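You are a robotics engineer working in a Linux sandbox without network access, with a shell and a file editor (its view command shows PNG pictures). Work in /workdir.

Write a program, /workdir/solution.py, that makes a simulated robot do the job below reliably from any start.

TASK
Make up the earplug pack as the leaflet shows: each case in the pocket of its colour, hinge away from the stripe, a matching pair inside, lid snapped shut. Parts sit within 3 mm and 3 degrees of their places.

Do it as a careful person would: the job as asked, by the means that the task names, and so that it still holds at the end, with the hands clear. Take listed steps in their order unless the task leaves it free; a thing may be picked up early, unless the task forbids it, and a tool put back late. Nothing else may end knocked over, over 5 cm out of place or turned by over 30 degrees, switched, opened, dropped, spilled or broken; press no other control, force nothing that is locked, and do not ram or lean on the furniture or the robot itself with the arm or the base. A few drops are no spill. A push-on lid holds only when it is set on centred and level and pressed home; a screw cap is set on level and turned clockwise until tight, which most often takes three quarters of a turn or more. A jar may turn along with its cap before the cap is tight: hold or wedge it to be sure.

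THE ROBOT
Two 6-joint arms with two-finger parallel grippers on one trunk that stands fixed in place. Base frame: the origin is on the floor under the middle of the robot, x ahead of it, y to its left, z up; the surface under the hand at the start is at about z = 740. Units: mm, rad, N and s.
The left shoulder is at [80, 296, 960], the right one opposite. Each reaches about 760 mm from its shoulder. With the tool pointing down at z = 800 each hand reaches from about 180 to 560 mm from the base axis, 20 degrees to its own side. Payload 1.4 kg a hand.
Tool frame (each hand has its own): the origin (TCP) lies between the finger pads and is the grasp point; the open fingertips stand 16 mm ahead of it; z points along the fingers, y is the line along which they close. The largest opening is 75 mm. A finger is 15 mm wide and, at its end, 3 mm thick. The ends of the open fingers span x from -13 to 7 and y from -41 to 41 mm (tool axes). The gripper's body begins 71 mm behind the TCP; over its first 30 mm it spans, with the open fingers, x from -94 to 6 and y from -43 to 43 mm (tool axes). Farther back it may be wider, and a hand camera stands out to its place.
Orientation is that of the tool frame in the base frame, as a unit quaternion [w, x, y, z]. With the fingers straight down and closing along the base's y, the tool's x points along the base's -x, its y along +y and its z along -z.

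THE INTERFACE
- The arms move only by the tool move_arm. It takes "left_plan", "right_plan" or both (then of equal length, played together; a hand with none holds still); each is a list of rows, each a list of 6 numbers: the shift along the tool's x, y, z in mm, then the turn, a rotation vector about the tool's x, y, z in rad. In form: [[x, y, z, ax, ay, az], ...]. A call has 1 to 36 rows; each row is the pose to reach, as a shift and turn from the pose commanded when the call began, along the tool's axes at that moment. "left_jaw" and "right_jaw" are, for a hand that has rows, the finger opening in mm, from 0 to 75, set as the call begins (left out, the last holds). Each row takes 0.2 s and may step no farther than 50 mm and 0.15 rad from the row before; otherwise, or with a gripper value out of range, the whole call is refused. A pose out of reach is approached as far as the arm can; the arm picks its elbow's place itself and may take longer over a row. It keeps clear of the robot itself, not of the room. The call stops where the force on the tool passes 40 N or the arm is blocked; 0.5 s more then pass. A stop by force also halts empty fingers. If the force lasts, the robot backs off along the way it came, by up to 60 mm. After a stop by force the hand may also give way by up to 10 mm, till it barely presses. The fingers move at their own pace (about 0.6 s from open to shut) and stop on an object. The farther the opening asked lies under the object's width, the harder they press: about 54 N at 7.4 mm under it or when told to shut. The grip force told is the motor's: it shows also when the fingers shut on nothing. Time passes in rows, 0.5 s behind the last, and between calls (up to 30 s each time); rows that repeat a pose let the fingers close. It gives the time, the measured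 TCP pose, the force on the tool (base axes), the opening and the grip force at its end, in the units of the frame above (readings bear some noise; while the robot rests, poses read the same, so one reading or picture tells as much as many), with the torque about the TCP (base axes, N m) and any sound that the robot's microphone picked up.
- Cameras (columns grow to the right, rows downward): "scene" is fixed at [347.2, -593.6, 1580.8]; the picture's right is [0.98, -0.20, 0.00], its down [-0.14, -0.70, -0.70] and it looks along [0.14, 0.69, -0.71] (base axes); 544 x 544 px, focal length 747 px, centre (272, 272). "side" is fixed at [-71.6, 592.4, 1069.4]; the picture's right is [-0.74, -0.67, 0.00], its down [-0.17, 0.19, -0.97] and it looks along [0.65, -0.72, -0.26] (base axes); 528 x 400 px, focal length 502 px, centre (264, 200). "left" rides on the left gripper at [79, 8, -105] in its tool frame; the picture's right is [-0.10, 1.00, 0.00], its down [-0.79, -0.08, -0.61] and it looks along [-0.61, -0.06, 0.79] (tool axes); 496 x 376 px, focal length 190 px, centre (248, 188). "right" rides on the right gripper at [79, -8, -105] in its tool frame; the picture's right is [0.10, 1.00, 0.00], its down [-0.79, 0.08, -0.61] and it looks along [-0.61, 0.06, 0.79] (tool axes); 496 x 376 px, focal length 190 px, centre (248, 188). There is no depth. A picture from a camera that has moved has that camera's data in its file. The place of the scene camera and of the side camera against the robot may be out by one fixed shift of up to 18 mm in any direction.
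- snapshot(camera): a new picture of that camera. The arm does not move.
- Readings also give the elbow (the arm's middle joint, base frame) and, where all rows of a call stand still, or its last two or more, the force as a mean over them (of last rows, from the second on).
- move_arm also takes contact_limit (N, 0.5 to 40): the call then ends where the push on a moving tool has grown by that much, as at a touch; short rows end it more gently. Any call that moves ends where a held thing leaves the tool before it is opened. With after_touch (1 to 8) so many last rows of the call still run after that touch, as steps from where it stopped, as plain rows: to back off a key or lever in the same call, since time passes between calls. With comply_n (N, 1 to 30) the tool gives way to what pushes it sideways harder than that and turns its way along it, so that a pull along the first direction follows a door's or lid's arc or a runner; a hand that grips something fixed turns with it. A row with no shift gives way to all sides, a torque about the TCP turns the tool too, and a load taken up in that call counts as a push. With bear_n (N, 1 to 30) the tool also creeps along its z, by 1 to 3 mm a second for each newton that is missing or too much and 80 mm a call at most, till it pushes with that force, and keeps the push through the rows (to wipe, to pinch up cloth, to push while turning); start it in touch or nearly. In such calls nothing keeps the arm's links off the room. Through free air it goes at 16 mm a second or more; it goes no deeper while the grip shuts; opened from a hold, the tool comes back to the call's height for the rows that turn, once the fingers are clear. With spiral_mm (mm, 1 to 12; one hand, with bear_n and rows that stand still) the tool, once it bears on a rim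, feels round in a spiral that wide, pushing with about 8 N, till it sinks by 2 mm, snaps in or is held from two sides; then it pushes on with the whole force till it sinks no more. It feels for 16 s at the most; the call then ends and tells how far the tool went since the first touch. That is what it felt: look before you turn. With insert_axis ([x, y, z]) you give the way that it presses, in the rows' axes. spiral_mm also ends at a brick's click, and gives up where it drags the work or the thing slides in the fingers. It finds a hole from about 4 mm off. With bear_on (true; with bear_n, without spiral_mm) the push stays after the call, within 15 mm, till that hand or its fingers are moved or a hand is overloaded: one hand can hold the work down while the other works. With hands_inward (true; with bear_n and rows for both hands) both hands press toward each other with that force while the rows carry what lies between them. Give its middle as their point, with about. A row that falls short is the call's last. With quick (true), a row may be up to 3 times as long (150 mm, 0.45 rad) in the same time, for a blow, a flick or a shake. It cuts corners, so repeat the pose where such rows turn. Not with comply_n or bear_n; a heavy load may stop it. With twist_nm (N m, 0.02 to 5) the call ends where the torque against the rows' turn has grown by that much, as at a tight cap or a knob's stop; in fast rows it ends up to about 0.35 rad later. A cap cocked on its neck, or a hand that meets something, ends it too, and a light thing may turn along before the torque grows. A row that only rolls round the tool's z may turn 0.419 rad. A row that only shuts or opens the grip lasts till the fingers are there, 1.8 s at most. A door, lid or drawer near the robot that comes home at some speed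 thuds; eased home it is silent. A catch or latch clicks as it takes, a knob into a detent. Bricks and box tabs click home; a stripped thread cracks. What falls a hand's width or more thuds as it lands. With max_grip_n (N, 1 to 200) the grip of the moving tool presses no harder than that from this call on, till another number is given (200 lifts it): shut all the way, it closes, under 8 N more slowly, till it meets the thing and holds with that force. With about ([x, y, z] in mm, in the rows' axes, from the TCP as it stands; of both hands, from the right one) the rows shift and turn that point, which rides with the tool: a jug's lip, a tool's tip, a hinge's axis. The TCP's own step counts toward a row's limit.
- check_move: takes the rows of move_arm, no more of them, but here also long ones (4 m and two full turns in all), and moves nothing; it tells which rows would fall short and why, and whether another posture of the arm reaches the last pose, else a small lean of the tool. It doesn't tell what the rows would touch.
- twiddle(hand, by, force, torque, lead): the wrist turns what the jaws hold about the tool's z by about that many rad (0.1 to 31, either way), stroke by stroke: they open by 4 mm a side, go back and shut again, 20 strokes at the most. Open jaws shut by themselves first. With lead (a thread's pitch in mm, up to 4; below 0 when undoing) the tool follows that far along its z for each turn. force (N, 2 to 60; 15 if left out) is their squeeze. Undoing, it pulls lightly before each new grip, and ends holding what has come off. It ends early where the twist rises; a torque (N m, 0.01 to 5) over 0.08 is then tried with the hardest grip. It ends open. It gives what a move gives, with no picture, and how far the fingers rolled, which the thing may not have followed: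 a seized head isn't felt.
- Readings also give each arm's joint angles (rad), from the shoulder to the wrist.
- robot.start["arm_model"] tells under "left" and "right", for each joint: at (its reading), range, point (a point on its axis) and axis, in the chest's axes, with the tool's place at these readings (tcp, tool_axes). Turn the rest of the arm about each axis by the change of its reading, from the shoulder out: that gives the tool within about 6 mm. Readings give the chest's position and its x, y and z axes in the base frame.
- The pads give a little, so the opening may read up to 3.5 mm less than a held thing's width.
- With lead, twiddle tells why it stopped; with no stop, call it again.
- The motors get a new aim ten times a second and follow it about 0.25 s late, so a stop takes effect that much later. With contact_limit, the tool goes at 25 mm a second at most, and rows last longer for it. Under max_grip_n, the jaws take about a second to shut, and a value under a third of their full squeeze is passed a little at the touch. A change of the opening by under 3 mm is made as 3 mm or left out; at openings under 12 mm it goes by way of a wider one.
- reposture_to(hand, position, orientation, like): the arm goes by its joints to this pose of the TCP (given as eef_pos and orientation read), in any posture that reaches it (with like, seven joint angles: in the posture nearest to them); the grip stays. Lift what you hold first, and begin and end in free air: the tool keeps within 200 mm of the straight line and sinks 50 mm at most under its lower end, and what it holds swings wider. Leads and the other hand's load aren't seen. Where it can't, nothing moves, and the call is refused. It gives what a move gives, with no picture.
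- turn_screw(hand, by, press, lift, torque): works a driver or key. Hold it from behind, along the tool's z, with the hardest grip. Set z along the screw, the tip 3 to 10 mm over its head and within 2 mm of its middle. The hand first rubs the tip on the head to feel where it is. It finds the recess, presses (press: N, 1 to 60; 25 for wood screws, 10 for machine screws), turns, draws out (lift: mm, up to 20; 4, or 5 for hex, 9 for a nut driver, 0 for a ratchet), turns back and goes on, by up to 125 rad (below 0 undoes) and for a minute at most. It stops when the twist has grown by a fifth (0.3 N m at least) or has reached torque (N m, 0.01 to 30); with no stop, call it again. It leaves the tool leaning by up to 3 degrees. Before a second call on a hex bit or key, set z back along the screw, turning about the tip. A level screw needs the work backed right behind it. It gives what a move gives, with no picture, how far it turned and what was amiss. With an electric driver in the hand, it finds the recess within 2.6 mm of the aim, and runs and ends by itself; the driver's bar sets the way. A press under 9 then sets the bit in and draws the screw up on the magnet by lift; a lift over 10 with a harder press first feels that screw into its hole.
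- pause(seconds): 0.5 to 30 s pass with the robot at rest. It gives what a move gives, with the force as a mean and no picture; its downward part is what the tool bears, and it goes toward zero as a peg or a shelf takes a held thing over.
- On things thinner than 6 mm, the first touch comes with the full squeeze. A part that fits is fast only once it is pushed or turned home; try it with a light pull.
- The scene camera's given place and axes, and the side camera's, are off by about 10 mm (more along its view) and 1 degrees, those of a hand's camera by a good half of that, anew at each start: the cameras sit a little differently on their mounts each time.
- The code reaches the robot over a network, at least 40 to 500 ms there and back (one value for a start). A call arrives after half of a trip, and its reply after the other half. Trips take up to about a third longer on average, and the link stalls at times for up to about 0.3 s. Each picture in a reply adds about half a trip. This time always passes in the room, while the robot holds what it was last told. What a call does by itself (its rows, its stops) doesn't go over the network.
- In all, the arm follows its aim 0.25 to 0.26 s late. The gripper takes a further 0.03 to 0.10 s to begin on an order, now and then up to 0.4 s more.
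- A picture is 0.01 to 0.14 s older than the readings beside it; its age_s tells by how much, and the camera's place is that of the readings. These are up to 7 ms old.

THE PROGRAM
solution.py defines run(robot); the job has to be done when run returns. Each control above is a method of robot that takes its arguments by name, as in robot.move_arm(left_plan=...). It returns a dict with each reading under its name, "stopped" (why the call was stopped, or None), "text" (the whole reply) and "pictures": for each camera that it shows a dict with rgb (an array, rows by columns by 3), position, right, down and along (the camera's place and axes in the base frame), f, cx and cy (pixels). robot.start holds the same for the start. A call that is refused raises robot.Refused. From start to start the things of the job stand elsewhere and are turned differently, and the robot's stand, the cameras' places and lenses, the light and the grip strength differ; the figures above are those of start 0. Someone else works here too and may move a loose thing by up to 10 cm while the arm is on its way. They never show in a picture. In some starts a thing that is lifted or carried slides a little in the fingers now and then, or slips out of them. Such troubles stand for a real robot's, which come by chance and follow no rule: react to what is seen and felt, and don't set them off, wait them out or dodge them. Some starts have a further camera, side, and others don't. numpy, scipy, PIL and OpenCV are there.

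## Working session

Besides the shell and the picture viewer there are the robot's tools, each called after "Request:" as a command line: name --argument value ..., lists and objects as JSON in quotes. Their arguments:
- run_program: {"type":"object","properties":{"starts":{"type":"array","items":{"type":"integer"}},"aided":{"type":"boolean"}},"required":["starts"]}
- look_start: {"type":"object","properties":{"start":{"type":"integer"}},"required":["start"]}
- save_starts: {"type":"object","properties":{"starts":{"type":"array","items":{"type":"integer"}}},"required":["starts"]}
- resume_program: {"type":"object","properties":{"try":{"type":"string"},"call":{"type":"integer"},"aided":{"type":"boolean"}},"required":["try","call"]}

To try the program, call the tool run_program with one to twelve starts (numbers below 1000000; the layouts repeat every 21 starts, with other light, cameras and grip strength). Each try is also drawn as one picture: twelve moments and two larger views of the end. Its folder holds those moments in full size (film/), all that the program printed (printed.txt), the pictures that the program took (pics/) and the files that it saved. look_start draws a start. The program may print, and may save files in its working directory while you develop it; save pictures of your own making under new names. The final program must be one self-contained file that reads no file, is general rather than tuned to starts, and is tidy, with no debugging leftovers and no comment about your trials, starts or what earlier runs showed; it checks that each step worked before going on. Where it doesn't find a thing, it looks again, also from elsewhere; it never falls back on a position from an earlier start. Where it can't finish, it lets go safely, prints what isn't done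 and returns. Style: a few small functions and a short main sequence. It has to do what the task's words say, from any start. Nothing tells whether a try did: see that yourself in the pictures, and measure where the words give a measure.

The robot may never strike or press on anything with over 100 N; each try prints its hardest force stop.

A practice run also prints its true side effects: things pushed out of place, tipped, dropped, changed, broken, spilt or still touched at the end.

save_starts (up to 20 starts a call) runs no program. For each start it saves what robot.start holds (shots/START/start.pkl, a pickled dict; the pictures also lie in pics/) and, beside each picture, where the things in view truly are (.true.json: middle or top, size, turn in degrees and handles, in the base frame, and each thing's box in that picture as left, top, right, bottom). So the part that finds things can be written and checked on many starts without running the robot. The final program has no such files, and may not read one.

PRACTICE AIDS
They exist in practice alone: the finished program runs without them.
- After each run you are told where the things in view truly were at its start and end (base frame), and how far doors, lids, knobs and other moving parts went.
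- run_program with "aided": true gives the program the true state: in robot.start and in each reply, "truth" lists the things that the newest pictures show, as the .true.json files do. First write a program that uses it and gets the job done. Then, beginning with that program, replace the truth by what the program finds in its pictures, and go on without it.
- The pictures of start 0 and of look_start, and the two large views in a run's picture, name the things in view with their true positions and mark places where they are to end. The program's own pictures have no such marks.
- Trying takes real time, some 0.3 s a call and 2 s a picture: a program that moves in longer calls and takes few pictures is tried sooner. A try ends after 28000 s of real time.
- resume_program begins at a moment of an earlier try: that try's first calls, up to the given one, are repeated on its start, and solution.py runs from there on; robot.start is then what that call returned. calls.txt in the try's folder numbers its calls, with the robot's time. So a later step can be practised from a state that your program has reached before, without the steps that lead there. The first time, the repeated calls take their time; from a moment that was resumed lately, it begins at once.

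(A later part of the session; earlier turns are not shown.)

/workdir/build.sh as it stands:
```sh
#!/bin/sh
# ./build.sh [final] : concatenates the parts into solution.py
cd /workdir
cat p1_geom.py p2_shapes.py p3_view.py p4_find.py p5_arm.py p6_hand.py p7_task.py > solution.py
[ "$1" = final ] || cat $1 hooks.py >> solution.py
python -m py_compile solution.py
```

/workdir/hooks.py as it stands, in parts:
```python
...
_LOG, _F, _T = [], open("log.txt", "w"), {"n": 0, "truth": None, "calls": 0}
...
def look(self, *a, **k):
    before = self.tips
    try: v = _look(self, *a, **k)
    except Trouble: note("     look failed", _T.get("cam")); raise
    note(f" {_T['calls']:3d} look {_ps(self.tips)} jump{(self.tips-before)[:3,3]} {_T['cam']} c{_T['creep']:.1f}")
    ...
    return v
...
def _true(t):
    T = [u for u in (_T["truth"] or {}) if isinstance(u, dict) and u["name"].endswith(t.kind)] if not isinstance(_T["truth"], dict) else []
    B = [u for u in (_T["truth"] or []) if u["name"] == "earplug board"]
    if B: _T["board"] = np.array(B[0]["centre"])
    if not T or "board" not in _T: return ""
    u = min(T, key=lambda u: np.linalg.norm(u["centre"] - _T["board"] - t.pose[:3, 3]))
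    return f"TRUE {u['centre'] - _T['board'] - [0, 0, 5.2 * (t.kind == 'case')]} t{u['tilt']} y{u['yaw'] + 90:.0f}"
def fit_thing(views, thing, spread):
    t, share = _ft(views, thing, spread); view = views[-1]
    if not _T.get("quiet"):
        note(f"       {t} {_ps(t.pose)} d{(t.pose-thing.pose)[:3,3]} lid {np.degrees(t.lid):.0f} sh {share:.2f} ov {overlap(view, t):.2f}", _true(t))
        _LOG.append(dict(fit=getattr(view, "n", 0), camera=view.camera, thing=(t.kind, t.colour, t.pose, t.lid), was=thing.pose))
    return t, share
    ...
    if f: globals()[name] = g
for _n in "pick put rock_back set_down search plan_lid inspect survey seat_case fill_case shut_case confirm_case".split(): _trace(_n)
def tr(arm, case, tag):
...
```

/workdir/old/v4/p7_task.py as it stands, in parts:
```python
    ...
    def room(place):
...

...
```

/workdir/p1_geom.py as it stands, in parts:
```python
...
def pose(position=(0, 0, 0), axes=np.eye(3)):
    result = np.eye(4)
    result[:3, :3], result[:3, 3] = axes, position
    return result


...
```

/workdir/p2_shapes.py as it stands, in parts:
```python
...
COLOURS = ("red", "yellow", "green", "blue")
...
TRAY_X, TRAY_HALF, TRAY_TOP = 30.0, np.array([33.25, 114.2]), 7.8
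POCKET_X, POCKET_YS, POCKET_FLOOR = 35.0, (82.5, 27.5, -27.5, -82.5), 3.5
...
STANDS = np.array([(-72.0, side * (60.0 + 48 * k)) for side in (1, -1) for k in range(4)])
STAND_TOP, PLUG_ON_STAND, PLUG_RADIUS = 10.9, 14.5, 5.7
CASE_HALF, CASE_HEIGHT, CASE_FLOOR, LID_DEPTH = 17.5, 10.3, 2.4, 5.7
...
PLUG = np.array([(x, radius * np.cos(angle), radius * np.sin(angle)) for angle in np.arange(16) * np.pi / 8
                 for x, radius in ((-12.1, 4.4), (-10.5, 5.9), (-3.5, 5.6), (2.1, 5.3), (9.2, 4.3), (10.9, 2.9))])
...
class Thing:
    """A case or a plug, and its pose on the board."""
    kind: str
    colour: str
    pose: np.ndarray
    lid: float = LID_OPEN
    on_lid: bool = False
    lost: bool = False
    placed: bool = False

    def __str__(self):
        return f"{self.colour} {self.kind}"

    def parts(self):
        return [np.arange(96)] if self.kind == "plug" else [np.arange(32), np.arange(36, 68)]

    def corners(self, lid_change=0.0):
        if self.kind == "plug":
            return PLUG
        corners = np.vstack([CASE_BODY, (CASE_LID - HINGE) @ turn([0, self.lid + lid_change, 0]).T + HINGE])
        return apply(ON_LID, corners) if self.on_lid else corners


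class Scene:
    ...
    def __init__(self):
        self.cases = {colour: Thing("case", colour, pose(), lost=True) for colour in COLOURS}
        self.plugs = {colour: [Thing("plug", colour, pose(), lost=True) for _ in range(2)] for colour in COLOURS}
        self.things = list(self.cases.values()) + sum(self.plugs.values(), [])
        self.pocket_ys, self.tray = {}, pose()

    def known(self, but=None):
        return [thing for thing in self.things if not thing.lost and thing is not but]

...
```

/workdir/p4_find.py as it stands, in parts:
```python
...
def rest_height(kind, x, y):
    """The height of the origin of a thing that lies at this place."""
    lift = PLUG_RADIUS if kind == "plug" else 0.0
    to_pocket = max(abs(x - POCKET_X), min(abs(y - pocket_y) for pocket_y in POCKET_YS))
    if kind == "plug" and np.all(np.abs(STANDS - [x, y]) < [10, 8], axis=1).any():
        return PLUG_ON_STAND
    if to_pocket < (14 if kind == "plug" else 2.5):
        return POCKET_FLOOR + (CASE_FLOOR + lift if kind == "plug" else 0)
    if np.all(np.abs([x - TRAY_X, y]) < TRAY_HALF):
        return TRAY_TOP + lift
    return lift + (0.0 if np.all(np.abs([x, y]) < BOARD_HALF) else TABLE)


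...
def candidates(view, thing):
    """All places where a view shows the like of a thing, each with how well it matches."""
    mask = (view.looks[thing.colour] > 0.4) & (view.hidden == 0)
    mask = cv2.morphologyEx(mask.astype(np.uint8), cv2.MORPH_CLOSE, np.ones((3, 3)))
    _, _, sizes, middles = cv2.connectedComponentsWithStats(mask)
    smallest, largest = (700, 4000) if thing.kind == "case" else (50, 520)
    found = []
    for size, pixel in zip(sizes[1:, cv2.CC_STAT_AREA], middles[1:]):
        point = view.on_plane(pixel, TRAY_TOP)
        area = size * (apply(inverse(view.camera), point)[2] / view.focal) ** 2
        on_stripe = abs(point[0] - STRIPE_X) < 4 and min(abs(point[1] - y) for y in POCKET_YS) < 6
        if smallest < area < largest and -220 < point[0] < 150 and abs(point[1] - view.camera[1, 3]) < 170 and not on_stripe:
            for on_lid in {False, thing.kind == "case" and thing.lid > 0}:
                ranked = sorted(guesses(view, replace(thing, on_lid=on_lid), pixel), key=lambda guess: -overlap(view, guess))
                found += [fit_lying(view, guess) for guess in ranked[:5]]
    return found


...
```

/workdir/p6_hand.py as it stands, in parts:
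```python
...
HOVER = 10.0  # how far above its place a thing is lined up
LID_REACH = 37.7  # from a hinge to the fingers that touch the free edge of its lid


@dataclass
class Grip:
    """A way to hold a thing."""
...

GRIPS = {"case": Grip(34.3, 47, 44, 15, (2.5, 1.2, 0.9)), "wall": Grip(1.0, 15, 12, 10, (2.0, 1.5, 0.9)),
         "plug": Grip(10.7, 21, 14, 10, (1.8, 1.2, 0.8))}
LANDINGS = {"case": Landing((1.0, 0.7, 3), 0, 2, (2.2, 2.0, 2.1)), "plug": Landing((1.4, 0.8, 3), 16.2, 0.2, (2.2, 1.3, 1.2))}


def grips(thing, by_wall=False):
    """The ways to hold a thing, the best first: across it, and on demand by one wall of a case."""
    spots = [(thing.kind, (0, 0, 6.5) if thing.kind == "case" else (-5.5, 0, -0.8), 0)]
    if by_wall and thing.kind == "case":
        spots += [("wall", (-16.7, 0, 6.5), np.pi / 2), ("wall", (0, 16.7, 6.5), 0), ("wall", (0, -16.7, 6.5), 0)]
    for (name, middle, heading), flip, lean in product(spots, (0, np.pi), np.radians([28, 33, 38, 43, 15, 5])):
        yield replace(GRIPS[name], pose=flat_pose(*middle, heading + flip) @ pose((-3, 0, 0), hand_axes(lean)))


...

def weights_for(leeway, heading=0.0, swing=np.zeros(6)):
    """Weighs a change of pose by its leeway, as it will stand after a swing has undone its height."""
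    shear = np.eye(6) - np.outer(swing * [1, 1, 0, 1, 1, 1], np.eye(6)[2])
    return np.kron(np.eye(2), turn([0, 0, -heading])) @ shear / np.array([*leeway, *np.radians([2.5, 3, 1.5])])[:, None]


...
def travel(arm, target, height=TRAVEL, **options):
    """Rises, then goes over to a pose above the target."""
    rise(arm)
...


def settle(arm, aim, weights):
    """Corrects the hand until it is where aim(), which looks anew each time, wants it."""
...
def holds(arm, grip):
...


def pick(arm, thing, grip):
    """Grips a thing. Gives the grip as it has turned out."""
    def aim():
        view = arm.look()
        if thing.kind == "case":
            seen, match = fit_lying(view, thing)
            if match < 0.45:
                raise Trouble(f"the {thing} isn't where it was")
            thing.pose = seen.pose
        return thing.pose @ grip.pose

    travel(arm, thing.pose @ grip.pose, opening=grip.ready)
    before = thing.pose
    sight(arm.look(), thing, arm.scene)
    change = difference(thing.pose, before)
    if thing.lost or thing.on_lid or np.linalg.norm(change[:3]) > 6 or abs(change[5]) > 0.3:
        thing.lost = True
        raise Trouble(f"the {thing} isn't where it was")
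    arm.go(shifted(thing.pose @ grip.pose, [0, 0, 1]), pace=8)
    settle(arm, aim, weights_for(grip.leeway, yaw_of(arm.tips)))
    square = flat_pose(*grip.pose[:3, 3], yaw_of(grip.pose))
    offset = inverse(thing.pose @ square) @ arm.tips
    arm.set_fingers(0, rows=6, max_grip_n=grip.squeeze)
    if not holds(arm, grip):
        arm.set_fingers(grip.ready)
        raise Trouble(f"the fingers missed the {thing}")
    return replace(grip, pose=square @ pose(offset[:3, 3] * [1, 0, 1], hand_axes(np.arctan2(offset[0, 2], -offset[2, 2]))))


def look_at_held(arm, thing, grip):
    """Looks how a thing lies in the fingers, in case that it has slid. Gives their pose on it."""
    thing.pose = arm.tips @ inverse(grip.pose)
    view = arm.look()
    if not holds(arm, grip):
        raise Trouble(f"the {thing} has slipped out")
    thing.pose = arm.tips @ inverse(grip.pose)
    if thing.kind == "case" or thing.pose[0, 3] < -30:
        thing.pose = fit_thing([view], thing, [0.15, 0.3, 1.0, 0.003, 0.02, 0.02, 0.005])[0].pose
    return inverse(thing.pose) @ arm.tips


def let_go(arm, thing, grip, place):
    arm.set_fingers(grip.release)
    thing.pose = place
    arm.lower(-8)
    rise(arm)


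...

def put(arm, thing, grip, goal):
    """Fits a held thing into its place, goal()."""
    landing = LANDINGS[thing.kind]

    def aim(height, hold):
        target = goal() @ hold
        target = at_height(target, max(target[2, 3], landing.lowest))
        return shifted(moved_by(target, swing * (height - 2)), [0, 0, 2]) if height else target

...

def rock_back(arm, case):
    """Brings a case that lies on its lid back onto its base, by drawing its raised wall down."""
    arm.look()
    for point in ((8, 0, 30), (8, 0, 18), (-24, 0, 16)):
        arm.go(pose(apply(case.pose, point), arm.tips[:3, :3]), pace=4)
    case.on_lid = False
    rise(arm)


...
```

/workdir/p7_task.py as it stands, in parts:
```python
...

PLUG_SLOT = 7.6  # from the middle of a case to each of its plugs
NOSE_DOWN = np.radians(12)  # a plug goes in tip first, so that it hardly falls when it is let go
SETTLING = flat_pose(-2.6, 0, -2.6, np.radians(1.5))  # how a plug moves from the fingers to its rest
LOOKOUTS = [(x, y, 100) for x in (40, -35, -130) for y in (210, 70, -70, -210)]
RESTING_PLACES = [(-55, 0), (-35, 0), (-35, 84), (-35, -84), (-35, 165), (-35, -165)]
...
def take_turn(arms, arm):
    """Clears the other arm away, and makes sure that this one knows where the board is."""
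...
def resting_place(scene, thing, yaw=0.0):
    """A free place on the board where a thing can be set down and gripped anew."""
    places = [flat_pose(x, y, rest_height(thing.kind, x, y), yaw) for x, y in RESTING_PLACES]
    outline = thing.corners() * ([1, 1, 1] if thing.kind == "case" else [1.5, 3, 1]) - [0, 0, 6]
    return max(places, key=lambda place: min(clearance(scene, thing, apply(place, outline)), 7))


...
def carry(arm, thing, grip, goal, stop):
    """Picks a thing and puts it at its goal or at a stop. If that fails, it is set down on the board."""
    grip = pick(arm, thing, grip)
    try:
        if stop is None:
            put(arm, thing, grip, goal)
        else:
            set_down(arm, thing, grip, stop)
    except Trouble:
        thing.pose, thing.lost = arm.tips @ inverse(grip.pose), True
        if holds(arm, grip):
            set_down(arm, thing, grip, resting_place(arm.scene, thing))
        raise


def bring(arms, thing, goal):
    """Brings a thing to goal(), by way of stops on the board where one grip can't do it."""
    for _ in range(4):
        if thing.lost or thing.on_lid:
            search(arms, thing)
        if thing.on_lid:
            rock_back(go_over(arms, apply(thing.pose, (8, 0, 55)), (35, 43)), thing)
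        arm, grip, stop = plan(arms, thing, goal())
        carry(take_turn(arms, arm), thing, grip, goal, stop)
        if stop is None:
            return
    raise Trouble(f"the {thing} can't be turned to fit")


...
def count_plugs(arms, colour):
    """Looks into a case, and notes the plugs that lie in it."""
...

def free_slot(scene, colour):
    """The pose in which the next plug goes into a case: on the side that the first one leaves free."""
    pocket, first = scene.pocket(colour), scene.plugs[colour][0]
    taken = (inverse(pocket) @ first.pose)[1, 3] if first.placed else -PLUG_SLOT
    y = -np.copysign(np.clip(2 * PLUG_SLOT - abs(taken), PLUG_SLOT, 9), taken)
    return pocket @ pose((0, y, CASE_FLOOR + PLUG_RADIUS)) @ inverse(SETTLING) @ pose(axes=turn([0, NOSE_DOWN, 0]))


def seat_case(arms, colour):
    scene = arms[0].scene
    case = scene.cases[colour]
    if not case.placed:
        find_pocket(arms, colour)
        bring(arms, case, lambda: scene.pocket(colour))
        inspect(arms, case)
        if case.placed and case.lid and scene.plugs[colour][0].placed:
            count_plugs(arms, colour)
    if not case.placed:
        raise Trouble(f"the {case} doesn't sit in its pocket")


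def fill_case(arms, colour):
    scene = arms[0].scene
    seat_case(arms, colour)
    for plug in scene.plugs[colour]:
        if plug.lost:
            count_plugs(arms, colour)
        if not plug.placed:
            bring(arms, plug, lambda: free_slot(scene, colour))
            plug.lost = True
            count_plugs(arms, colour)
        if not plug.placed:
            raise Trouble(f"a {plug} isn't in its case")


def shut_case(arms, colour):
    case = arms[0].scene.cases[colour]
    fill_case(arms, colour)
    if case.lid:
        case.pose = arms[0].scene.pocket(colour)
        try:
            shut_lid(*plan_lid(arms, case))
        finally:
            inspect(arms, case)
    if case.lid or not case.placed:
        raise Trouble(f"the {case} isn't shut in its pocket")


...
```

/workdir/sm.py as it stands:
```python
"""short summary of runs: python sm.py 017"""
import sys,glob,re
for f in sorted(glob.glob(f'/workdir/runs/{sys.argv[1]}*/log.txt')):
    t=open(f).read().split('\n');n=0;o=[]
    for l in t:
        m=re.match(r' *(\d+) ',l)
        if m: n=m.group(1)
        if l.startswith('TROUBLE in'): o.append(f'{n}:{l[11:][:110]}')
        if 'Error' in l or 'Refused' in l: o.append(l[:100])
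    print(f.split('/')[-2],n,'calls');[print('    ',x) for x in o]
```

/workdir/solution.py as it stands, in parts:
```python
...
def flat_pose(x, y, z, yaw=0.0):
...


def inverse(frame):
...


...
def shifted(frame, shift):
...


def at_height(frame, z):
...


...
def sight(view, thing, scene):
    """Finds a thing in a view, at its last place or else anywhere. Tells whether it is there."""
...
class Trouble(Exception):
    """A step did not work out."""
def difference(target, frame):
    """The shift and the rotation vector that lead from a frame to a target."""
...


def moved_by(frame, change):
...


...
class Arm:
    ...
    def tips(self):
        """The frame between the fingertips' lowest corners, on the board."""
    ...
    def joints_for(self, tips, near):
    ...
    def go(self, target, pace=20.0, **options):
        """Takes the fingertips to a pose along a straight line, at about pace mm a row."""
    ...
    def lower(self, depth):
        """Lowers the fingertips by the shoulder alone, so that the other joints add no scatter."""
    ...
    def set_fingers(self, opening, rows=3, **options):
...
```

```bash
cd /workdir
python - <<'E'
import re
def sub(f,a,b,n=1):
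    s=open(f).read(); assert s.count(a)>=1,(f,a); open(f,'w').write(s.replace(a,b) if n==0 else s.replace(a,b,n))
sub('p2_shapes.py','''    """A case or a plug, and its pose on the board."""
    kind: str
    colour: str
    pose: np.ndarray
''','''    """A case, a plug or a pair of plugs, and its pose on the board."""
    kind: str
    colour: str
    pose: np.ndarray
    spots: tuple = ((0, 0, 0),)  # where its plugs lie
''')
sub('p2_shapes.py','''        return [np.arange(96)] if self.kind == "plug" else [np.arange(32), np.arange(36, 68)]
''','''        return [np.arange(32), np.arange(36, 68)] if self.kind == "case" else np.arange(96 * len(self.spots)).reshape(-1, 96)
''')
sub('p2_shapes.py','''        if self.kind == "plug":
            return PLUG
''','''        if self.kind != "case":
            return np.vstack([PLUG + spot for spot in self.spots])
''')
sub('p2_shapes.py','''        self.things = list(self.cases.values()) + sum(self.plugs.values(), [])
''','''        self.pairs = {colour: Thing("pair", colour, pose(), lost=True) for colour in COLOURS}
        self.things = list(self.cases.values()) + sum(self.plugs.values(), [])
''')
sub('p2_shapes.py','''for thing in self.things if not thing.lost and thing is not but]''','''for thing in (*self.things, *self.pairs.values()) if not thing.lost and thing is not but]''')
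sub('p2_shapes.py','PLUG_RADIUS = 10.9, 14.5, 5.7','PLUG_RADIUS = 10.9, 14.5, 5.55')
sub('p4_find.py','''    lift = PLUG_RADIUS if kind == "plug" else 0.0''','''    lift = 0.0 if kind == "case" else PLUG_RADIUS''')
sub('p4_find.py','''    if to_pocket < (14 if kind == "plug" else 2.5):
        return POCKET_FLOOR + (CASE_FLOOR + lift if kind == "plug" else 0)''','''    if to_pocket < (2.5 if kind == "case" else 14):
        return POCKET_FLOOR + (0 if kind == "case" else CASE_FLOOR + lift)''')
sub('p4_find.py','''if thing.kind == "case" else (50, 520)''','''if thing.kind == "case" else np.array([50, 520]) * len(thing.spots)''')
E
grep -n '"plug"' p*.py; grep -n "Thing(" p*.py hooks.py show.py
```

```text
p2_shapes.py:107:        self.plugs = {colour: [Thing("plug", colour, pose(), lost=True) for _ in range(2)] for colour in COLOURS}
p4_find.py:137:    if kind == "plug" and np.all(np.abs(STANDS - [x, y]) < [10, 8], axis=1).any():
p6_hand.py:31:         "plug": Grip(10.7, 21, 14, 10, (1.8, 1.2, 0.8))}
p6_hand.py:32:LANDINGS = {"case": Landing((1.0, 0.7, 3), 0, 2, (2.2, 2.0, 2.1)), "plug": Landing((1.4, 0.8, 3), 16.2, 0.2, (2.2, 1.3, 1.2))}
p6_hand.py:169:    if thing.kind == "plug":
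p2_shapes.py:106:        self.cases = {colour: Thing("case", colour, pose(), lost=True) for colour in COLOURS}
p2_shapes.py:107:        self.plugs = {colour: [Thing("plug", colour, pose(), lost=True) for _ in range(2)] for colour in COLOURS}
p2_shapes.py:108:        self.pairs = {colour: Thing("pair", colour, pose(), lost=True) for colour in COLOURS}
show.py:14:    T=things or [Thing(*e['thing']) for e in L if e.get('fit')==n][-1:]
```

```bash
cd /workdir; cat > ed1.py <<'E'
def sub(f,a,b,n=1):
    s=open(f).read(); assert s.count(a)>=1,(f,a); open(f,'w').write(s.replace(a,b) if n==0 else s.replace(a,b,n))
def cut(f,a,b,new):
    s=open(f).read(); i=s.index(a); j=s.index(b,i); open(f,'w').write(s[:i]+new+s[j:])
E
python - <<'E'
from ed1 import *
sub('p2_shapes.py','''    spots: tuple = ((0, 0, 0),)  # where its plugs lie
''','')
sub('p2_shapes.py','''    placed: bool = False
''','''    placed: bool = False
    spots: tuple = ((0, 0, 0),)  # where its plugs lie
''')
cut('p6_hand.py','@dataclass\nclass Landing','def grips(','''GRIPS = {"case": Grip(34.3, 47, 44, 15, (2.5, 1.2, 0.9)), "wall": Grip(1.0, 15, 12, 10, (2.0, 1.5, 0.9)),
         "plug": Grip(10.7, 21, 14, 10, (1.8, 1.2, 0.8)), "pair": Grip(21.8, 39, 30, 10, (1.5, 1.0, 0.7))}


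''')
sub('p6_hand.py','else (-5.5, 0, -0.8), 0)]','else (0, 0, -0.8), 0)]')
sub('p6_hand.py','''LID_REACH = 37.7''','''OVER_RIM = 16.0  # the least height of fingertips that open over a case in its pocket
LID_REACH = 37.7''')
sub('p6_hand.py','''def weights_for(leeway, heading=0.0, swing=np.zeros(6)):''','''def weights_for(leeway, heading=0.0, swing=np.zeros(6), degrees=(2.5, 3, 1.5)):''')
sub('p6_hand.py','np.radians([2.5, 3, 1.5])','np.radians(degrees)')
sub('p6_hand.py','''    arm.set_fingers(0, rows=6, max_grip_n=grip.squeeze)
''','''    arm.set_fingers(0, rows=6, max_grip_n=grip.squeeze)
    thing.spots = np.clip(thing.spots, -PLUG_RADIUS, PLUG_RADIUS)
''')
sub('p6_hand.py','''    if thing.kind == "case" or thing.pose[0, 3] < -30:
        thing.pose = fit_thing([view], thing, [0.15, 0.3, 1.0, 0.003, 0.02, 0.02, 0.005])[0].pose
''','''    if thing.kind == "case" or thing.pose[0, 3] < -30:
        twist = 0.02 if thing.kind == "case" else 0.003
        thing.pose = fit_thing([view], thing, [0.15, 0.3, 1.0, 0.003, 0.02, twist, 0.005])[0].pose
''')
sub('p6_hand.py','''    arm.set_fingers(grip.release)
    thing.pose = place
''','''    arm.set_fingers(grip.release)
    if arm.opening < grip.release - 3:  # the fingers have met walls, and must not lift them
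        arm.set_fingers(grip.width + 1)
    thing.pose = place
''')
cut('p6_hand.py','def put(','def rock_back','''def line_up(arm, thing, grip, aim, leeway):
    """Takes a held thing to where the shoulder alone will lower it into place. Gives how far down that is.

    aim(hold) is where the fingertips have to be in the end, for their pose on the thing."""
    def above():
        return shifted(moved_by(aim(look_at_held(arm, thing, grip)), swing * (HOVER - 2)), [0, 0, 2])

    swing = arm.swing(arm.joints_for(aim(grip.pose), arm.joints)[0])
    arm.go(above(), pace=8)
    settle(arm, above, weights_for(leeway, swing=swing))
    return arm.tips[2, 3] - aim(inverse(thing.pose) @ arm.tips)[2, 3]


def put(arm, case, grip, goal):
    """Fits a held case into its pocket, goal()."""
    travel(arm, shifted(goal() @ grip.pose, [5, 0, 0]))
    for tries in range(8):
        leeway = np.array([2.2, 2.0, 2.1]) * (1 + 0.08 * tries)
        gap = line_up(arm, case, grip, lambda hold: goal() @ hold, (1.0, 0.7, 3))
        for _ in range(3):
            arm.lower(gap + 2)
            *aside, gap = -difference(goal() @ look_at_held(arm, case, grip), arm.tips)[:3]
            if gap < leeway[2]:
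                break
        if np.all(np.abs([*aside, gap]) < leeway):
            return let_go(arm, case, grip, goal())
    raise Trouble(f"the {case} doesn't go down into its pocket")


def lay(arm, plugs, grip, goal):
    """Lets held plugs go just over goal(): on the board, or in a case, where the fingers have no room."""
    def aim(hold):
        target = goal() @ hold
        return at_height(target, OVER_RIM if in_case else target[2, 3] + 0.5)

    in_case = goal()[2, 3] > TRAY_TOP
    if in_case:
        travel(arm, pose((-45, goal()[1, 3], 0), aim(grip.pose)[:3, :3]))
        grip = replace(grip, pose=look_at_held(arm, plugs, grip))
    travel(arm, shifted(aim(grip.pose), [5, 0, 0]))
    arm.lower(line_up(arm, plugs, grip, aim, (1.5, 1.2, 3)) - 0.7)
    weights = weights_for((0.8, 0.6, 0.6), degrees=(2, 3, 0.8)) if in_case else weights_for((0.9, 1.2, 1.0))
    settle(arm, lambda: aim(look_at_held(arm, plugs, grip)), weights)
    let_go(arm, plugs, grip, goal())


''')
cut('p7_task.py','PLUG_SLOT = 7.6','LOOKOUTS','''PLUG_SLOT = 6.75  # from the middle of a case to each of its plugs
LAID_OUT = ((0, 9.3, 0), (0, -9.3, 0))  # two plugs on the board, with room for a finger between them
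''')
sub('p7_task.py','''([1, 1, 1] if thing.kind == "case" else [1.5, 3, 1])''','''{"case": 1, "plug": [1.5, 3, 1], "pair": [1.5, 1.8, 1]}[thing.kind]''')
sub('p7_task.py','''            put(arm, thing, grip, goal)
''','''            (put if thing.kind == "case" else lay)(arm, thing, grip, goal)
''')
sub('p7_task.py','''        thing.pose, thing.lost = arm.tips @ inverse(grip.pose), True
        if holds(arm, grip):
''','''        thing.pose, thing.lost = arm.tips @ inverse(grip.pose), not holds(arm, grip)
        if not thing.lost:
''')
sub('p7_task.py','''        carry(take_turn(arms, arm), thing, grip, goal, stop)
        if stop is None:
            return
''','''        carry(take_turn(arms, arm), thing, grip, goal, stop)
        if stop is None:
            return arm
''')
sub('p7_task.py','''    """Brings a thing to goal(), by way of stops on the board where one grip can't do it."""''','''    """Brings a thing to goal(), by way of stops on the board where one grip can't do it. Gives the last arm."""''')
cut('p7_task.py','def free_slot','def seat_case','''def place_in_case(scene, colour):
    """Where plugs go in their case: a pair in its middle, a second plug on the side that is free."""
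    pocket, first = scene.pocket(colour), scene.plugs[colour][0]
    taken = (inverse(pocket) @ first.pose)[1, 3]
    y = -np.copysign(np.clip(2 * PLUG_SLOT + 1.5 - abs(taken), PLUG_SLOT, 9), taken) if first.placed else 0
    return pocket @ pose((0, y, CASE_FLOOR + PLUG_RADIUS))


def pair_up(arms, pair):
    """Lays the two plugs of a colour side by side on the board, to be gripped as one."""
    scene = arms[0].scene
    plugs = scene.plugs[pair.colour]
    pair.spots = LAID_OUT
    place = resting_place(scene, pair)
    for plug, spot in zip(plugs, LAID_OUT):
        for leeway in (2.0, 3.0, None):
            if not leeway:
                raise Trouble(f"a {plug} doesn't stay where it is laid")
            sight(bring(arms, plug, lambda: place @ pose(spot)).look(), plug, scene)
            miss = np.abs(difference(plug.pose, place @ pose(spot)))
            if not plug.lost and miss[0] < leeway and miss[1] < 5.5 and miss[5] < 0.25:
                break
    pair.pose = flat_pose(*np.mean([plug.pose[:3, 3] for plug in plugs], axis=0))
    pair.spots = [plug.pose[:3, 3] - pair.pose[:3, 3] for plug in plugs]
    pair.lost, plugs[0].lost, plugs[1].lost = False, True, True


''')
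cut('p7_task.py','def fill_case','def shut_case','''def fill_case(arms, colour):
    scene = arms[0].scene
    pair, (first, second) = scene.pairs[colour], scene.plugs[colour]
    seat_case(arms, colour)
    if first.lost or second.lost:
        count_plugs(arms, colour)
    if not second.placed:
        if pair.lost and not first.placed:
            pair_up(arms, pair)
        load = second if first.placed else pair
        bring(arms, load, lambda: place_in_case(scene, colour))
        load.lost = True
        count_plugs(arms, colour)
    if not second.placed:
        raise Trouble(f"the {colour} case lacks a plug")


''')
sub('hooks.py','"pick put rock_back','"pick put lay pair_up let_go rock_back')
sub('hooks.py','''u["name"].endswith(t.kind)]''','''u["name"].endswith("plug" if t.kind == "pair" else t.kind)]''')
sub('hooks.py','''    u = min(T, key=lambda u: np.linalg.norm(u["centre"] - _T["board"] - t.pose[:3, 3]))
''','''    T = sorted(T, key=lambda u: np.linalg.norm(u["centre"] - _T["board"] - t.pose[:3, 3])); u = T[0]
    if t.kind == "pair": return "TRUE " + " ".join(f"{u['centre'] - _T['board']} t{u['tilt']} y{u['yaw'] + 90:.0f}" for u in T[:2])
''')
sub('hooks.py','thing=(t.kind, t.colour, t.pose, t.lid), was','thing=(t.kind, t.colour, t.pose, t.lid, False, False, False, t.spots), was')
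E
./build.sh && tail -5 solution.py | head -2
```

```text
_run = run
def run(robot):
```

Request:
run_program --starts '[1060]' --aided true

```text
start 1060: the program ran to its end; ended at 898 s after 521 calls; force stops 0; side effects: none; picture: runs/045_start1060/film.png
truly, at the start (base frame, mm): tinted case middle [535.0, 145.0, 756.0], turned -90.0 degrees; silicone plug middle [438.0, -128.0, 766.0], turned -90.0 degrees; silicone plug middle [438.0, 136.0, 766.0], turned -90.0 degrees; tinted case middle [535.0, -255.0, 756.0], turned -90.0 degrees; silicone plug middle [438.0, 40.0, 766.0], turned -90.0 degrees; silicone plug middle [438.0, -224.0, 766.0], turned -90.0 degrees; tinted case middle [535.0, 215.0, 756.0], turned -90.0 degrees; silicone plug middle [438.0, 88.0, 766.0], turned -90.0 degrees; silicone plug middle [438.0, -80.0, 766.0], turned -90.0 degrees; tinted case middle [535.0, -185.0, 756.0], turned -90.0 degrees; silicone plug middle [438.0, -176.0, 766.0], turned -90.0 degrees; silicone plug middle [438.0, 184.0, 766.0], turned -90.0 degrees; earplug board middle [510.0, -20.0, 751.0], turned -90.0 degrees; red case lid middle [571.0, 145.0, 767.0], turned to 146.3 degrees (shut 0.0, open 170.0); pack tray middle [540.0, -20.0, 755.0], turned -90.0 degrees; green case lid middle [571.0, 215.0, 767.0], turned to 146.3 degrees (shut 0.0, open 170.0)
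truly, at the end (base frame, mm): tinted case middle [544.0, 63.0, 760.0], turned -90.0 degrees; silicone plug middle [543.0, 57.0, 763.0], turned -86.0 degrees; silicone plug middle [543.0, 70.0, 763.0], turned -90.0 degrees; tinted case middle [544.0, 9.0, 760.0], turned -90.0 degrees; silicone plug middle [545.0, 18.0, 763.0], turned -90.0 degrees; silicone plug middle [545.0, 1.0, 763.0], turned -88.0 degrees; tinted case middle [545.0, -46.0, 760.0], turned -90.0 degrees; silicone plug middle [548.0, -37.0, 763.0], turned -90.0 degrees; silicone plug middle [547.0, -51.0, 763.0], turned -91.0 degrees; tinted case middle [544.0, -101.0, 760.0], turned -90.0 degrees; silicone plug middle [543.0, -107.0, 763.0], turned -88.0 degrees; silicone plug middle [545.0, -94.0, 763.0], turned -94.0 degrees; blue case lid middle [544.0, -101.0, 770.0], turned to -0.0 degrees (shut 0.0, open 170.0); red case lid middle [544.0, 63.0, 770.0], turned to -0.0 degrees (shut 0.0, open 170.0); green case lid middle [545.0, -46.0, 770.0], turned to -0.0 degrees (shut 0.0, open 170.0); yellow pyjama top middle [480.0, -666.0, 768.0], its own corners (two of the hem, then the upper outer ends) [[417.0, -648.0, 742.0], [446.0, -735.0, 742.0], [476.0, -762.0, 741.0], [436.0, -584.0, 741.0]], the middle of its top edge [580.0, -687.0, 742.0], 20% lying open
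truly, parts that move: red case lid turns from 0 (shut) to 170 (open) degrees: 146.3 at the start, -0 to 147.5 on the way, -0 at the end; green case lid turns from 0 (shut) to 170 (open) degrees: 146.3 at the start, -0 to 147.6 on the way, -0 at the end; yellow case lid turns from 0 (shut) to 170 (open) degrees: 146.3 at the start, -0 to 148 on the way, -0 at the end; blue case lid turns from 0 (shut) to 170 (open) degrees: 146.3 at the start, -0 to 147.7 on the way, -0 at the end
The red case is done.
The yellow case is done.
The green case is done.
The blue case is done.
```

```bash
cd /workdir; python sm.py 045; awk '/^FILL_CASE red/{p=1} /^FILL_CASE yellow/{p=0} p' runs/045_start1060/log.txt | cut -c1-175 | sed 's/ sh 0\.[0-9]* chi.*//; s/ F\[.*//' | head -130; grep "TR " runs/045_start1060/log.txt | cut -c1-200 | tail -12
```

```text
045_start1060 521 calls
FILL_CASE red
SEAT_CASE red
PAIR_UP red pair
 117 r 16r (-186.6,-315.0,178.7|r0.0 p9.7 y-0.2) dq[-433 -938  826  139  -77 -432] miss[ 1  1 -3 -3  0 -3] w14.4
PICK left red plug
 118 l 18r (-71.5,153.7,48.5|r-0.4 p28.8 y2.4) dq[ 653  404  106 -770  259  691] miss[-2  4  5  5 -4 -5] w21.1
 119 look (-70.4,152.6,50.7|r-0.4 p29.0 y2.3) jump[ 1.  -1.   2.2]
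       red plug (-71.7,156.0,14.5|r0.0 p-0.0 y0.7) d[ 0.3  0.  -0. ] lid 147 sh 0.91 ov 0.70 TRUE [-72. 156.  15.] t0 y0
 120 l 9r (-75.9,154.1,17.4|r-0.2 p28.1 y0.6) dq[  -6   81   49 -119  -17  -31] miss[-4 10 -3 -4  2 -3] w21.1
 121 look (-74.9,154.6,17.5|r-0.2 p28.1 y0.7) jump[1.  0.5 0.1]
 122 l 6r (-74.1,155.0,15.8|r-0.1 p28.3 y0.8) dq[ 0 12  0 -7  6 -2] miss[ 0  6  0  0  2 -2] w21.1
 123 look (-74.3,154.7,15.7|r-0.2 p28.2 y0.8) jump[-0.2 -0.3 -0.1]
 124 l 6r (-74.8,155.2,14.5|r0.0 p28.1 y0.7) dq[ 0  5  0  0  5 -2] miss[0 2 0 0 4 0] w21.1
 125 look (-74.7,155.3,14.6|r0.1 p28.1 y0.7) jump[0.  0.1 0. ]
 126 l 6r (-74.5,155.9,14.5|r0.0 p28.1 y0.8) dq[0 0 0 0 0 0] miss[2 0 0 0 1 0] w10.6
LAY left red plug
 127 l 8r (-73.6,155.2,43.8|r-0.0 p28.1 y0.8) dq[ -1 -76 -34 110   0   0] miss[-1 -5  2  4  0  0] w10.6
 128 l 12r (-53.3,10.2,44.1|r0.1 p28.0 y0.0) dq[ 261  338 -590  315   93  236] miss[ 1  0 -3  2 -1  0] w10.6
 129 look (-54.3,10.5,43.5|r0.2 p27.9 y-0.1) jump[-1.   0.3 -0.7]
       red plug (-51.3,10.6,43.2|r0.2 p0.4 y-0.1) d[ 0.   0.  -0.2] lid 147 sh 0.92 ov 0.58 TRUE [-51.  11.  43.] t1 y-1
 130 l 8r (-56.3,9.3,13.3|r-0.3 p28.5 y-0.2) dq[   9   35   62 -117    5   11] miss[ 3 -5 -1 -2  2  6] w10.6
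 131 look (-54.9,10.4,13.5|r-0.2 p28.5 y0.0) jump[1.4 1.1 0.2]
       red plug (-51.9,10.5,13.1|r-0.2 p-0.3 y0.0) d[ 0.   0.  -0.3] lid 147 sh 1.00 ov 0.63 TRUE [-52.  11.  13.] t0 y0
 132 l 6r (-55.5,7.2,16.5|r-1.2 p28.3 y0.1) dq[  0  -7   0   0 -15   6] miss[ 0  0  0  0 -1 -1] w10.6
 133 look (-55.6,7.3,16.3|r-1.2 p28.3 y0.0) jump[-0.   0.1 -0.2]
       red plug (-52.6,7.3,16.0|r-1.2 p-0.1 y0.0) d[ 0.   0.1 -0.2] lid 147 sh 0.92 ov 0.61 TRUE [-53.   7.  15.] t1 y0
 134 l 8r (-58.5,11.4,5.8|r-0.3 p27.3 y0.2) dq[ 0 19  0  0  0  0] miss[ 2 -2 -2  0  0  0] w10.6
 135 look (-58.4,10.1,6.6|r-0.5 p27.5 y0.1) jump[ 0.1 -1.3  0.8]
       red plug (-55.4,10.2,6.1|r-0.5 p0.8 y0.1) d[-0.   0.1 -0.5] lid 147 sh 0.92 ov 0.66 TRUE [-56.  10.   6.] t1 y0
LET_GO left red plug (-55.0,9.3,5.5|r0.0 p-0.0 y-0.0)
 136 l 3r (-58.0,9.8,6.7|r-0.6 p27.6 y0.1) dq[0 0 0 0 0 0] miss[0 0 0 2 0 0] w14.4
 137 l 7r (-55.8,7.7,13.8|r-1.1 p28.2 y0.0) dq[  0 -17   0   0   0   0] miss[ 0 -3  2 -2  0  0] w14.4
 138 l 8r (-55.4,6.8,44.6|r-1.0 p28.1 y0.1) dq[ -1 -55 -36  92   0  -1] miss[-1 -5  9 -5  0 -1] w14.4
 139 look (-56.1,7.6,44.1|r-0.9 p28.0 y0.1) jump[-0.7  0.8 -0.5]
       red plug (-55.0,9.9,5.5|r-0.0 p0.0 y-0.7) d[ 0.   0.6 -0. ] lid 147 sh 0.97 ov 0.74 TRUE [-56.  10.   6.] t0 y0
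 140 l 21r (-172.5,374.1,177.2|r-0.1 p9.7 y-3.2) dq[-911 -732  451  496 -331 -911] miss[ 0  1 -8  2  0  3] w14.4
PICK right red plug
 141 r 18r (-73.4,-108.6,46.7|r0.0 p28.0 y-0.2) dq[ 613  483   24 -774  239  564] miss[ 4  1  7 -6  2  4] w21.4
 142 look (-73.3,-108.0,47.2|r0.0 p28.0 y-0.1) jump[0.1 0.6 0.5]
       red plug (-71.6,-108.0,14.5|r-0.0 p-0.0 y0.1) d[0.5 0.  0. ] lid 147 sh 0.97 ov 0.75 TRUE [ -72. -108.   15.] t0 y0
 143 r 9r (-74.7,-107.9,15.3|r0.0 p28.1 y0.3) dq[   3   76   43 -119    0   -1] miss[ 0  3 -3  3  0  3] w21.4
 144 look (-73.5,-107.7,15.8|r0.1 p28.2 y0.3) jump[1.2 0.2 0.5]
 145 r 6r (-74.0,-108.6,13.9|r0.1 p27.9 y-0.1) dq[0 5 0 0 0 3] miss[ 2  0  0  0  0 -3] w21.4
 146 look (-74.4,-107.9,13.8|r0.1 p27.9 y-0.1) jump[-0.4  0.7 -0. ]
 147 r 6r (-74.4,-107.9,13.8|r0.1 p27.9 y-0.1) dq[0 0 0 0 0 0] miss[0 0 0 0 0 0] w10.3
LAY right red plug
 148 r 8r (-75.9,-108.4,44.3|r0.1 p27.6 y-0.1) dq[ -1 -77 -35 112   0  -1] miss[ 0  0 -2 -3  2 -1] w10.3
 149 r 10r (-55.6,-10.8,44.1|r-0.0 p27.9 y-0.1) dq[ 175  242 -412  208   71  163] miss[ -1   8 -17   7  -1  -4] w10.3
 150 look (-56.0,-11.5,43.6|r-0.1 p27.8 y-0.2) jump[-0.4 -0.7 -0.5]
       red plug (-53.2,-11.5,44.7|r-0.1 p0.5 y-0.2) d[ 0.  -0.   0.4] lid 147 sh 0.95 ov 0.62 TRUE [-54. -11.  44.] t0 y0
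 151 r 8r (-55.8,-6.4,13.4|r0.5 p29.1 y-0.1) dq[   9   49   50 -124    5    4] miss[-3 -4 -1  2 -5 -5] w10.3
 152 look (-54.7,-6.8,14.1|r0.6 p29.2 y-0.2) jump[ 1.1 -0.4  0.7]
       red plug (-51.9,-6.8,15.2|r0.6 p-1.0 y-0.2) d[0.  0.  0.4] lid 147 sh 0.86 ov 0.65 TRUE [-53.  -7.  15.] t1 y0
 153 r 7r (-57.7,-9.1,5.5|r-0.1 p28.3 y-0.2) dq[ 0 19  0  0  0  0] miss[0 0 0 0 1 0] w10.3
 154 look (-57.7,-9.3,5.3|r-0.1 p28.3 y-0.2) jump[-0.1 -0.1 -0.2]
       red plug (-55.0,-9.3,6.2|r-0.1 p-0.2 y-0.2) d[0.  0.  0.2] lid 147 sh 0.95 ov 0.65 TRUE [-56.  -9.   6.] t0 y0
LET_GO right red plug (-55.0,-9.3,5.5|r0.0 p-0.0 y-0.0)
 155 r 3r (-57.7,-9.3,5.3|r-0.1 p28.3 y-0.2) dq[0 0 0 0 0 0] miss[0 0 0 0 0 0] w14.4
 156 r 7r (-55.4,-8.4,10.7|r0.3 p28.8 y-0.3) dq[  0 -18   0   0   0   0] miss[ 2 -6  0  0  0  0] w14.4
 157 r 8r (-54.6,-8.1,44.3|r0.3 p28.8 y-0.3) dq[ -1 -67 -37 105   0  -1] miss[ 0 -4  5  0  0  1] w14.4
 158 look (-55.5,-7.3,44.0|r0.3 p28.7 y-0.2) jump[-0.8  0.7 -0.3]
       red plug (-54.8,-9.2,5.5|r-0.0 p0.0 y0.2) d[ 0.2  0.1 -0. ] lid 147 sh 1.00 ov 0.70 TRUE [-56.  -9.   6.] t0 y0
 159 r 19r (-185.8,-315.0,177.8|r0.0 p9.8 y0.0) dq[-794 -712  357  587 -314 -738] miss[ 0 -1 -4  1  0  0] w14.4
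PICK left red pair
 160 l 25r (-57.3,-0.2,45.4|r0.2 p27.8 y-0.0) dq[ 930  755 -505 -457  348  926] miss[  0  -7  15 -14  -1   0] w39.6
 161 look (-57.7,-0.5,45.2|r0.2 p27.8 y-0.0) jump[-0.4 -0.4 -0.2]
       red pair (-55.2,0.4,5.5|r-0.0 p0.0 y-0.1) d[-0.3  0.  -0. ] lid 147 sh 0.88 ov 0.70 TRUE [-56.  -9.   6.] t0 y0 [-56.  10.   6.] t0 y0
 162 l 9r (-58.5,0.8,3.8|r0.0 p28.0 y-0.0) dq[   0   60   62 -129    0   -1] miss[ 0 -3 -4  5  0 -1] w39.6
 163 look (-58.2,0.2,4.4|r-0.1 p28.0 y-0.1) jump[ 0.3 -0.7  0.6]
 164 l 6r (-57.6,0.9,4.4|r-0.1 p28.0 y0.0) dq[0 0 0 0 0 0] miss[2 0 0 0 0 0] w21.6
LAY left red pair
 165 l 9r (-58.3,0.9,44.4|r0.0 p27.9 y0.0) dq[ -1 -72 -45 117   0  -1] miss[-1 -1  0 -1  0 -1] w21.6
 166 l 9r (-43.7,81.3,44.3|r0.0 p28.2 y-0.3) dq[-162 -153  277 -171  -61 -164] miss[-2 -6  7  1 -3 -2] w21.6
 167 look (-43.0,82.6,44.3|r0.0 p28.2 y-0.0) jump[ 0.7  1.4 -0. ]
       red pair (-39.9,82.7,46.4|r0.0 p0.0 y-0.0) d[0.  0.1 1. ] lid 147 sh 0.62 ov 0.60 TRUE [-40.  88.  46.] t1 y-1 [-40.  77.  46.] t0 y0
 168 l 9r (37.6,82.7,45.4|r-0.1 p28.4 y-0.2) dq[ -91  251 -448  175  -39  -91] miss[ 0  5 -8  6 -1 -2] w21.6
 169 look (36.6,82.2,44.7|r-0.0 p28.3 y-0.3) jump[-1.  -0.5 -0.7]
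 170 l 7r (35.0,82.2,25.4|r-0.4 p28.9 y-0.1) dq[  3  13  60 -88   1   2] miss[ 1  1 -3 -1 -1 -3] w21.6
 171 look (34.7,81.4,25.2|r-0.4 p28.9 y-0.2) jump[-0.3 -0.8 -0.2]
 172 l 7r (31.3,82.7,16.4|r-0.0 p28.0 y-0.1) dq[ 0 17  0  0  0  0] miss[-1  1 -2  0  0 -2] w21.6
 173 look (31.9,82.9,17.1|r0.0 p28.1 y-0.2) jump[0.6 0.2 0.6]
 174 l 6r (32.4,82.4,16.8|r-1.5 p27.5 y0.1) dq[-11   0   0   0 -29   4] miss[-1  0  0  2 -1 -3] w21.6
 175 look (31.9,82.4,16.6|r-1.5 p27.4 y0.1) jump[-0.5 -0.  -0.2]
 176 l 6r (32.1,83.3,16.6|r-1.1 p27.5 y-0.3) dq[ 0  0  0  0  3 -4] miss[0 0 0 0 0 5] w21.6
 177 look (32.1,83.3,16.6|r-1.1 p27.5 y-0.3) jump[-0.  0. -0.]
 178 l 6r (31.6,82.2,16.6|r-1.2 p27.5 y-0.2) dq[0 0 0 0 0 5] miss[-2  0  0  0  0  1] w21.6
 179 look (32.0,83.0,16.6|r-1.2 p27.5 y-0.2) jump[0.4 0.9 0. ]
LET_GO left red pair (36.1,82.8,11.4|r0.0 p-0.0 y-0.3)
 180 l 3r (32.0,83.1,16.6|r-1.1 p27.5 y-0.3) dq[0 0 0 0 0 0] miss[0 0 0 0 0 2] w29.8
 181 l 7r (34.8,81.6,25.3|r-1.6 p28.4 y-0.3) dq[  0 -16   0   0   0   0] miss[0 1 0 0 0 0] w29.8
 182 l 6r (36.3,80.6,49.2|r-1.8 p28.8 y-0.3) dq[  0 -31 -26  57   0   0] miss[ 0  6  4 -2  0  0] w29.8
 183 l 8r (51.2,82.0,55.5|r-0.1 p20.0 y-0.0) dq[ -31  251 -532  430  -50  -11] miss[ 1 -7 16 -7  2  1] w14.6
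 184 look (49.6,82.2,54.0|r-0.1 p19.7 y-0.0) jump[-1.6  0.2 -1.5]
       red case (36.7,83.6,3.5|r0.0 p0.0 y-0.3) d[ 0.6  0.9 -0. ] lid 147 sh 0.53 ov 0.79 TRUE [36.  83.   3.8] t0 y1
  PLUGS [-5.  5.]
  TR fill_case red f [13.9 -0.4 50.5] lid 147.0 case [36. 83.  9.] 1.0 0 tray [30.  0.] 0.0 P[-1. -6.  3.]-1,0 P[-1.  6.  3.]-1,0
CHECKPOINT 184
FILL_CASE red
SEAT_CASE red
PLAN_LID red case
 433 r 19r (-184.7,-315.3,179.8|r0.0 p10.2 y0.2) dq[ -512 -1037  1011   176  -146  -490] miss[1 3 1 0 1 4] w13.7
 434 l 25r (105.5,81.9,66.0|r-0.0 p34.1 y-0.1) dq[  631  1035 -1063  -351   275   618] miss[-2  5 -3 -2 -1 -1] w14.6
 435 look (104.7,80.4,64.5|r-0.1 p33.9 y-0.1) jump[-0.8 -1.5 -1.4]
 436 l 10r (105.2,82.5,21.5|r0.0 p33.8 y-0.1) dq[  -5   49   67 -118    1   -4] miss[ -2   2 -14   8   1  -1] w14.6
 437 look (105.8,83.0,22.8|r0.1 p34.0 y-0.1) jump[0.6 0.5 1.3]
 438 l 7r (104.6,82.7,12.6|r0.1 p33.5 y-0.2) dq[  0  14   7 -22  -1   2] miss[  0  -5   6 -10   3   1] w14.6
 439 look (104.3,82.7,11.9|r0.1 p33.4 y-0.1) jump[-0.3 -0.  -0.7]
 440 l 6r (105.6,82.2,13.2|r0.3 p33.8 y-0.0) dq[ 0  0  0 -9  6  0] miss[-2  0  3 -7 -1  0] w14.6
 441 look (105.8,83.1,13.1|r0.3 p33.8 y0.0) jump[ 0.2  0.9 -0.1]
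 442 l 30r (31.1,82.0,23.7|r-0.2 p34.7 y-0.0) dq[  73 -311  565 -242   33   66] miss[ 2  0  5  8 -1  3] w14.6
 443 l 10r (30.4,82.4,22.5|r-0.1 p34.5 y-0.0) dq[0 0 0 0 0 0] miss[ 0 -2  0 -2  0  0] w14.6
 444 l 7r (32.9,80.9,30.6|r-0.6 p35.3 y-0.0) dq[  0 -16   0   0   0   0] miss[0 0 0 0 0 0] w14.6
 445 l 8r (25.9,80.4,59.9|r-0.7 p35.6 y0.1) dq[  8 -74  10  66   4   7] miss[-1  2 -1  5 -3 -2] w14.6
INSPECT red case
 446 l 13r (8.8,128.1,54.7|r0.1 p11.7 y-0.1) dq[-139  231 -487  619 -211  -70] miss[ 1  1 -2 -3  1  2] w14.6
 447 look (9.7,127.2,56.2|r0.2 p12.1 y-0.0) jump[ 0.9 -0.9  1.5]
 448 l 9r (8.4,38.0,55.2|r-0.1 p19.8 y-0.3) dq[ 178   69 -119  -52   99  161] miss[  0   8 -14   6   4   5] w14.6
 449 look (7.2,38.0,54.3|r-0.1 p19.6 y-0.5) jump[-1.2 -0.1 -0.9]
       red case (34.6,82.9,4.1|r-0.5 p-2.9 y0.2) d[ 0.2 -0.1  0.6] lid 0 sh 0.84 ov 0.75 TRUE [34.  83.   3.8] t0 y0
       red case (33.3,84.3,7.3|r0.2 p-3.3 y0.4) d[-1.1  1.3  3.8] lid 147 sh 0.24 ov 0.44 TRUE [34.  83.   3.8] t0 y0
  TR shut_case red f [-27.2 -45.   50.8] lid -0.0 case [34. 83.  9.] 0.0 0 tray [29.  1.] 0.0 P[-1. -6.  3.]3,0 P[-1.  6.  3.]0,0
CHECKPOINT 449
SHUT_CASE yellow
FILL_CASE red
SEAT_CASE red
  TR confirm_case red f [-26.2 -51.4  53.6] lid -0.0 case [34. 83.  9.] 0.0 0 tray [29.  1.] 0.0 P[-1. -6.  3.]4,0 P[-1.  7.  3.]0,0
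CHECKPOINT 507
CONFIRM_CASE yellow
INSPECT yellow case
 508 l 7r (11.8,71.8,59.4|r-0.3 p12.5 y0.1) dq[ -95   93 -179  204  -88  -65] miss[ 1  6  6 -2  1 -2] w14.6
  TR fill_case red f [13.9 -0.4 50.5] lid 147.0 case [36. 83.  9.] 1.0 0 tray [30.  0.] 0.0 P[-1. -6.  3.]-1,0 P[-1.  6.  3.]-1,0
  TR fill_case yellow f [-209.5  344.2  173.4] lid 147.7 case [36. 29.  9.] -1.0 0 tray [31.  1.] 0.0 P[0. 5. 3.]1,0 P[ 0. -7.  3.]0,0
  TR fill_case green f [-208.5  401.1  173.4] lid 147.3 case [ 33. -27.   9.] 0.0 0 tray [29.  1.] 0.0 P[3. 9. 3.]0,0 P[ 2. -9.  3.]0,45
  TR fill_case blue f [-207.9  455.4  172.7] lid 147.4 case [ 34. -82.   9.] -1.0 0 tray [29.  1.] 0.0 P[-1. -5.  3.]-1,0 P[1. 7. 3.]-1,45
  TR shut_case red f [-27.2 -45.   50.8] lid -0.0 case [34. 83.  9.] 0.0 0 tray [29.  1.] 0.0 P[-1. -6.  3.]3,0 P[-1.  6.  3.]0,0
  TR shut_case yellow f [-23.8 -49.   53.1] lid -0.0 case [34. 29.  9.] 0.0 0 tray [29.  1.] 0.0 P[1. 9. 3.]0,45 P[ 1. -8.  3.]2,0
  TR shut_case green f [-207.6  400.   174.1] lid -0.0 case [ 35. -26.   9.] 0.0 0 tray [29.  1.] 0.0 P[3. 9. 3.]0,0 P[ 2. -5.  3.]-1,0
  TR shut_case blue f [-207.6  454.9  174.1] lid -0.0 case [ 34. -81.   9.] 0.0 0 tray [29.  1.] 0.0 P[-1. -6.  3.]2,0 P[1. 7. 3.]-4,45
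  TR confirm_case red f [-26.2 -51.4  53.6] lid -0.0 case [34. 83.  9.] 0.0 0 tray [29.  1.] 0.0 P[-1. -6.  3.]4,0 P[-1.  7.  3.]0,0
  TR confirm_case yellow f [-23.2 -48.6  51.8] lid -0.0 case [34. 29.  9.] 0.0 0 tray [29.  1.] 0.0 P[1. 9. 3.]0,45 P[ 1. -8.  3.]2,0
  TR confirm_case green f [-205.8  400.9  173.3] lid -0.0 case [ 35. -26.   9.] 0.0 0 tray [29.  1.] 0.0 P[3. 9. 3.]0,0 P[ 2. -5.  3.]-1,0
  TR confirm_case blue f [-205.6  455.8  173.3] lid -0.0 case [ 34. -81.   9.] 0.0 0 tray [29.  1.] 0.0 P[-1. -6.  3.]2,0 P[1. 7. 3.]-4,45
```

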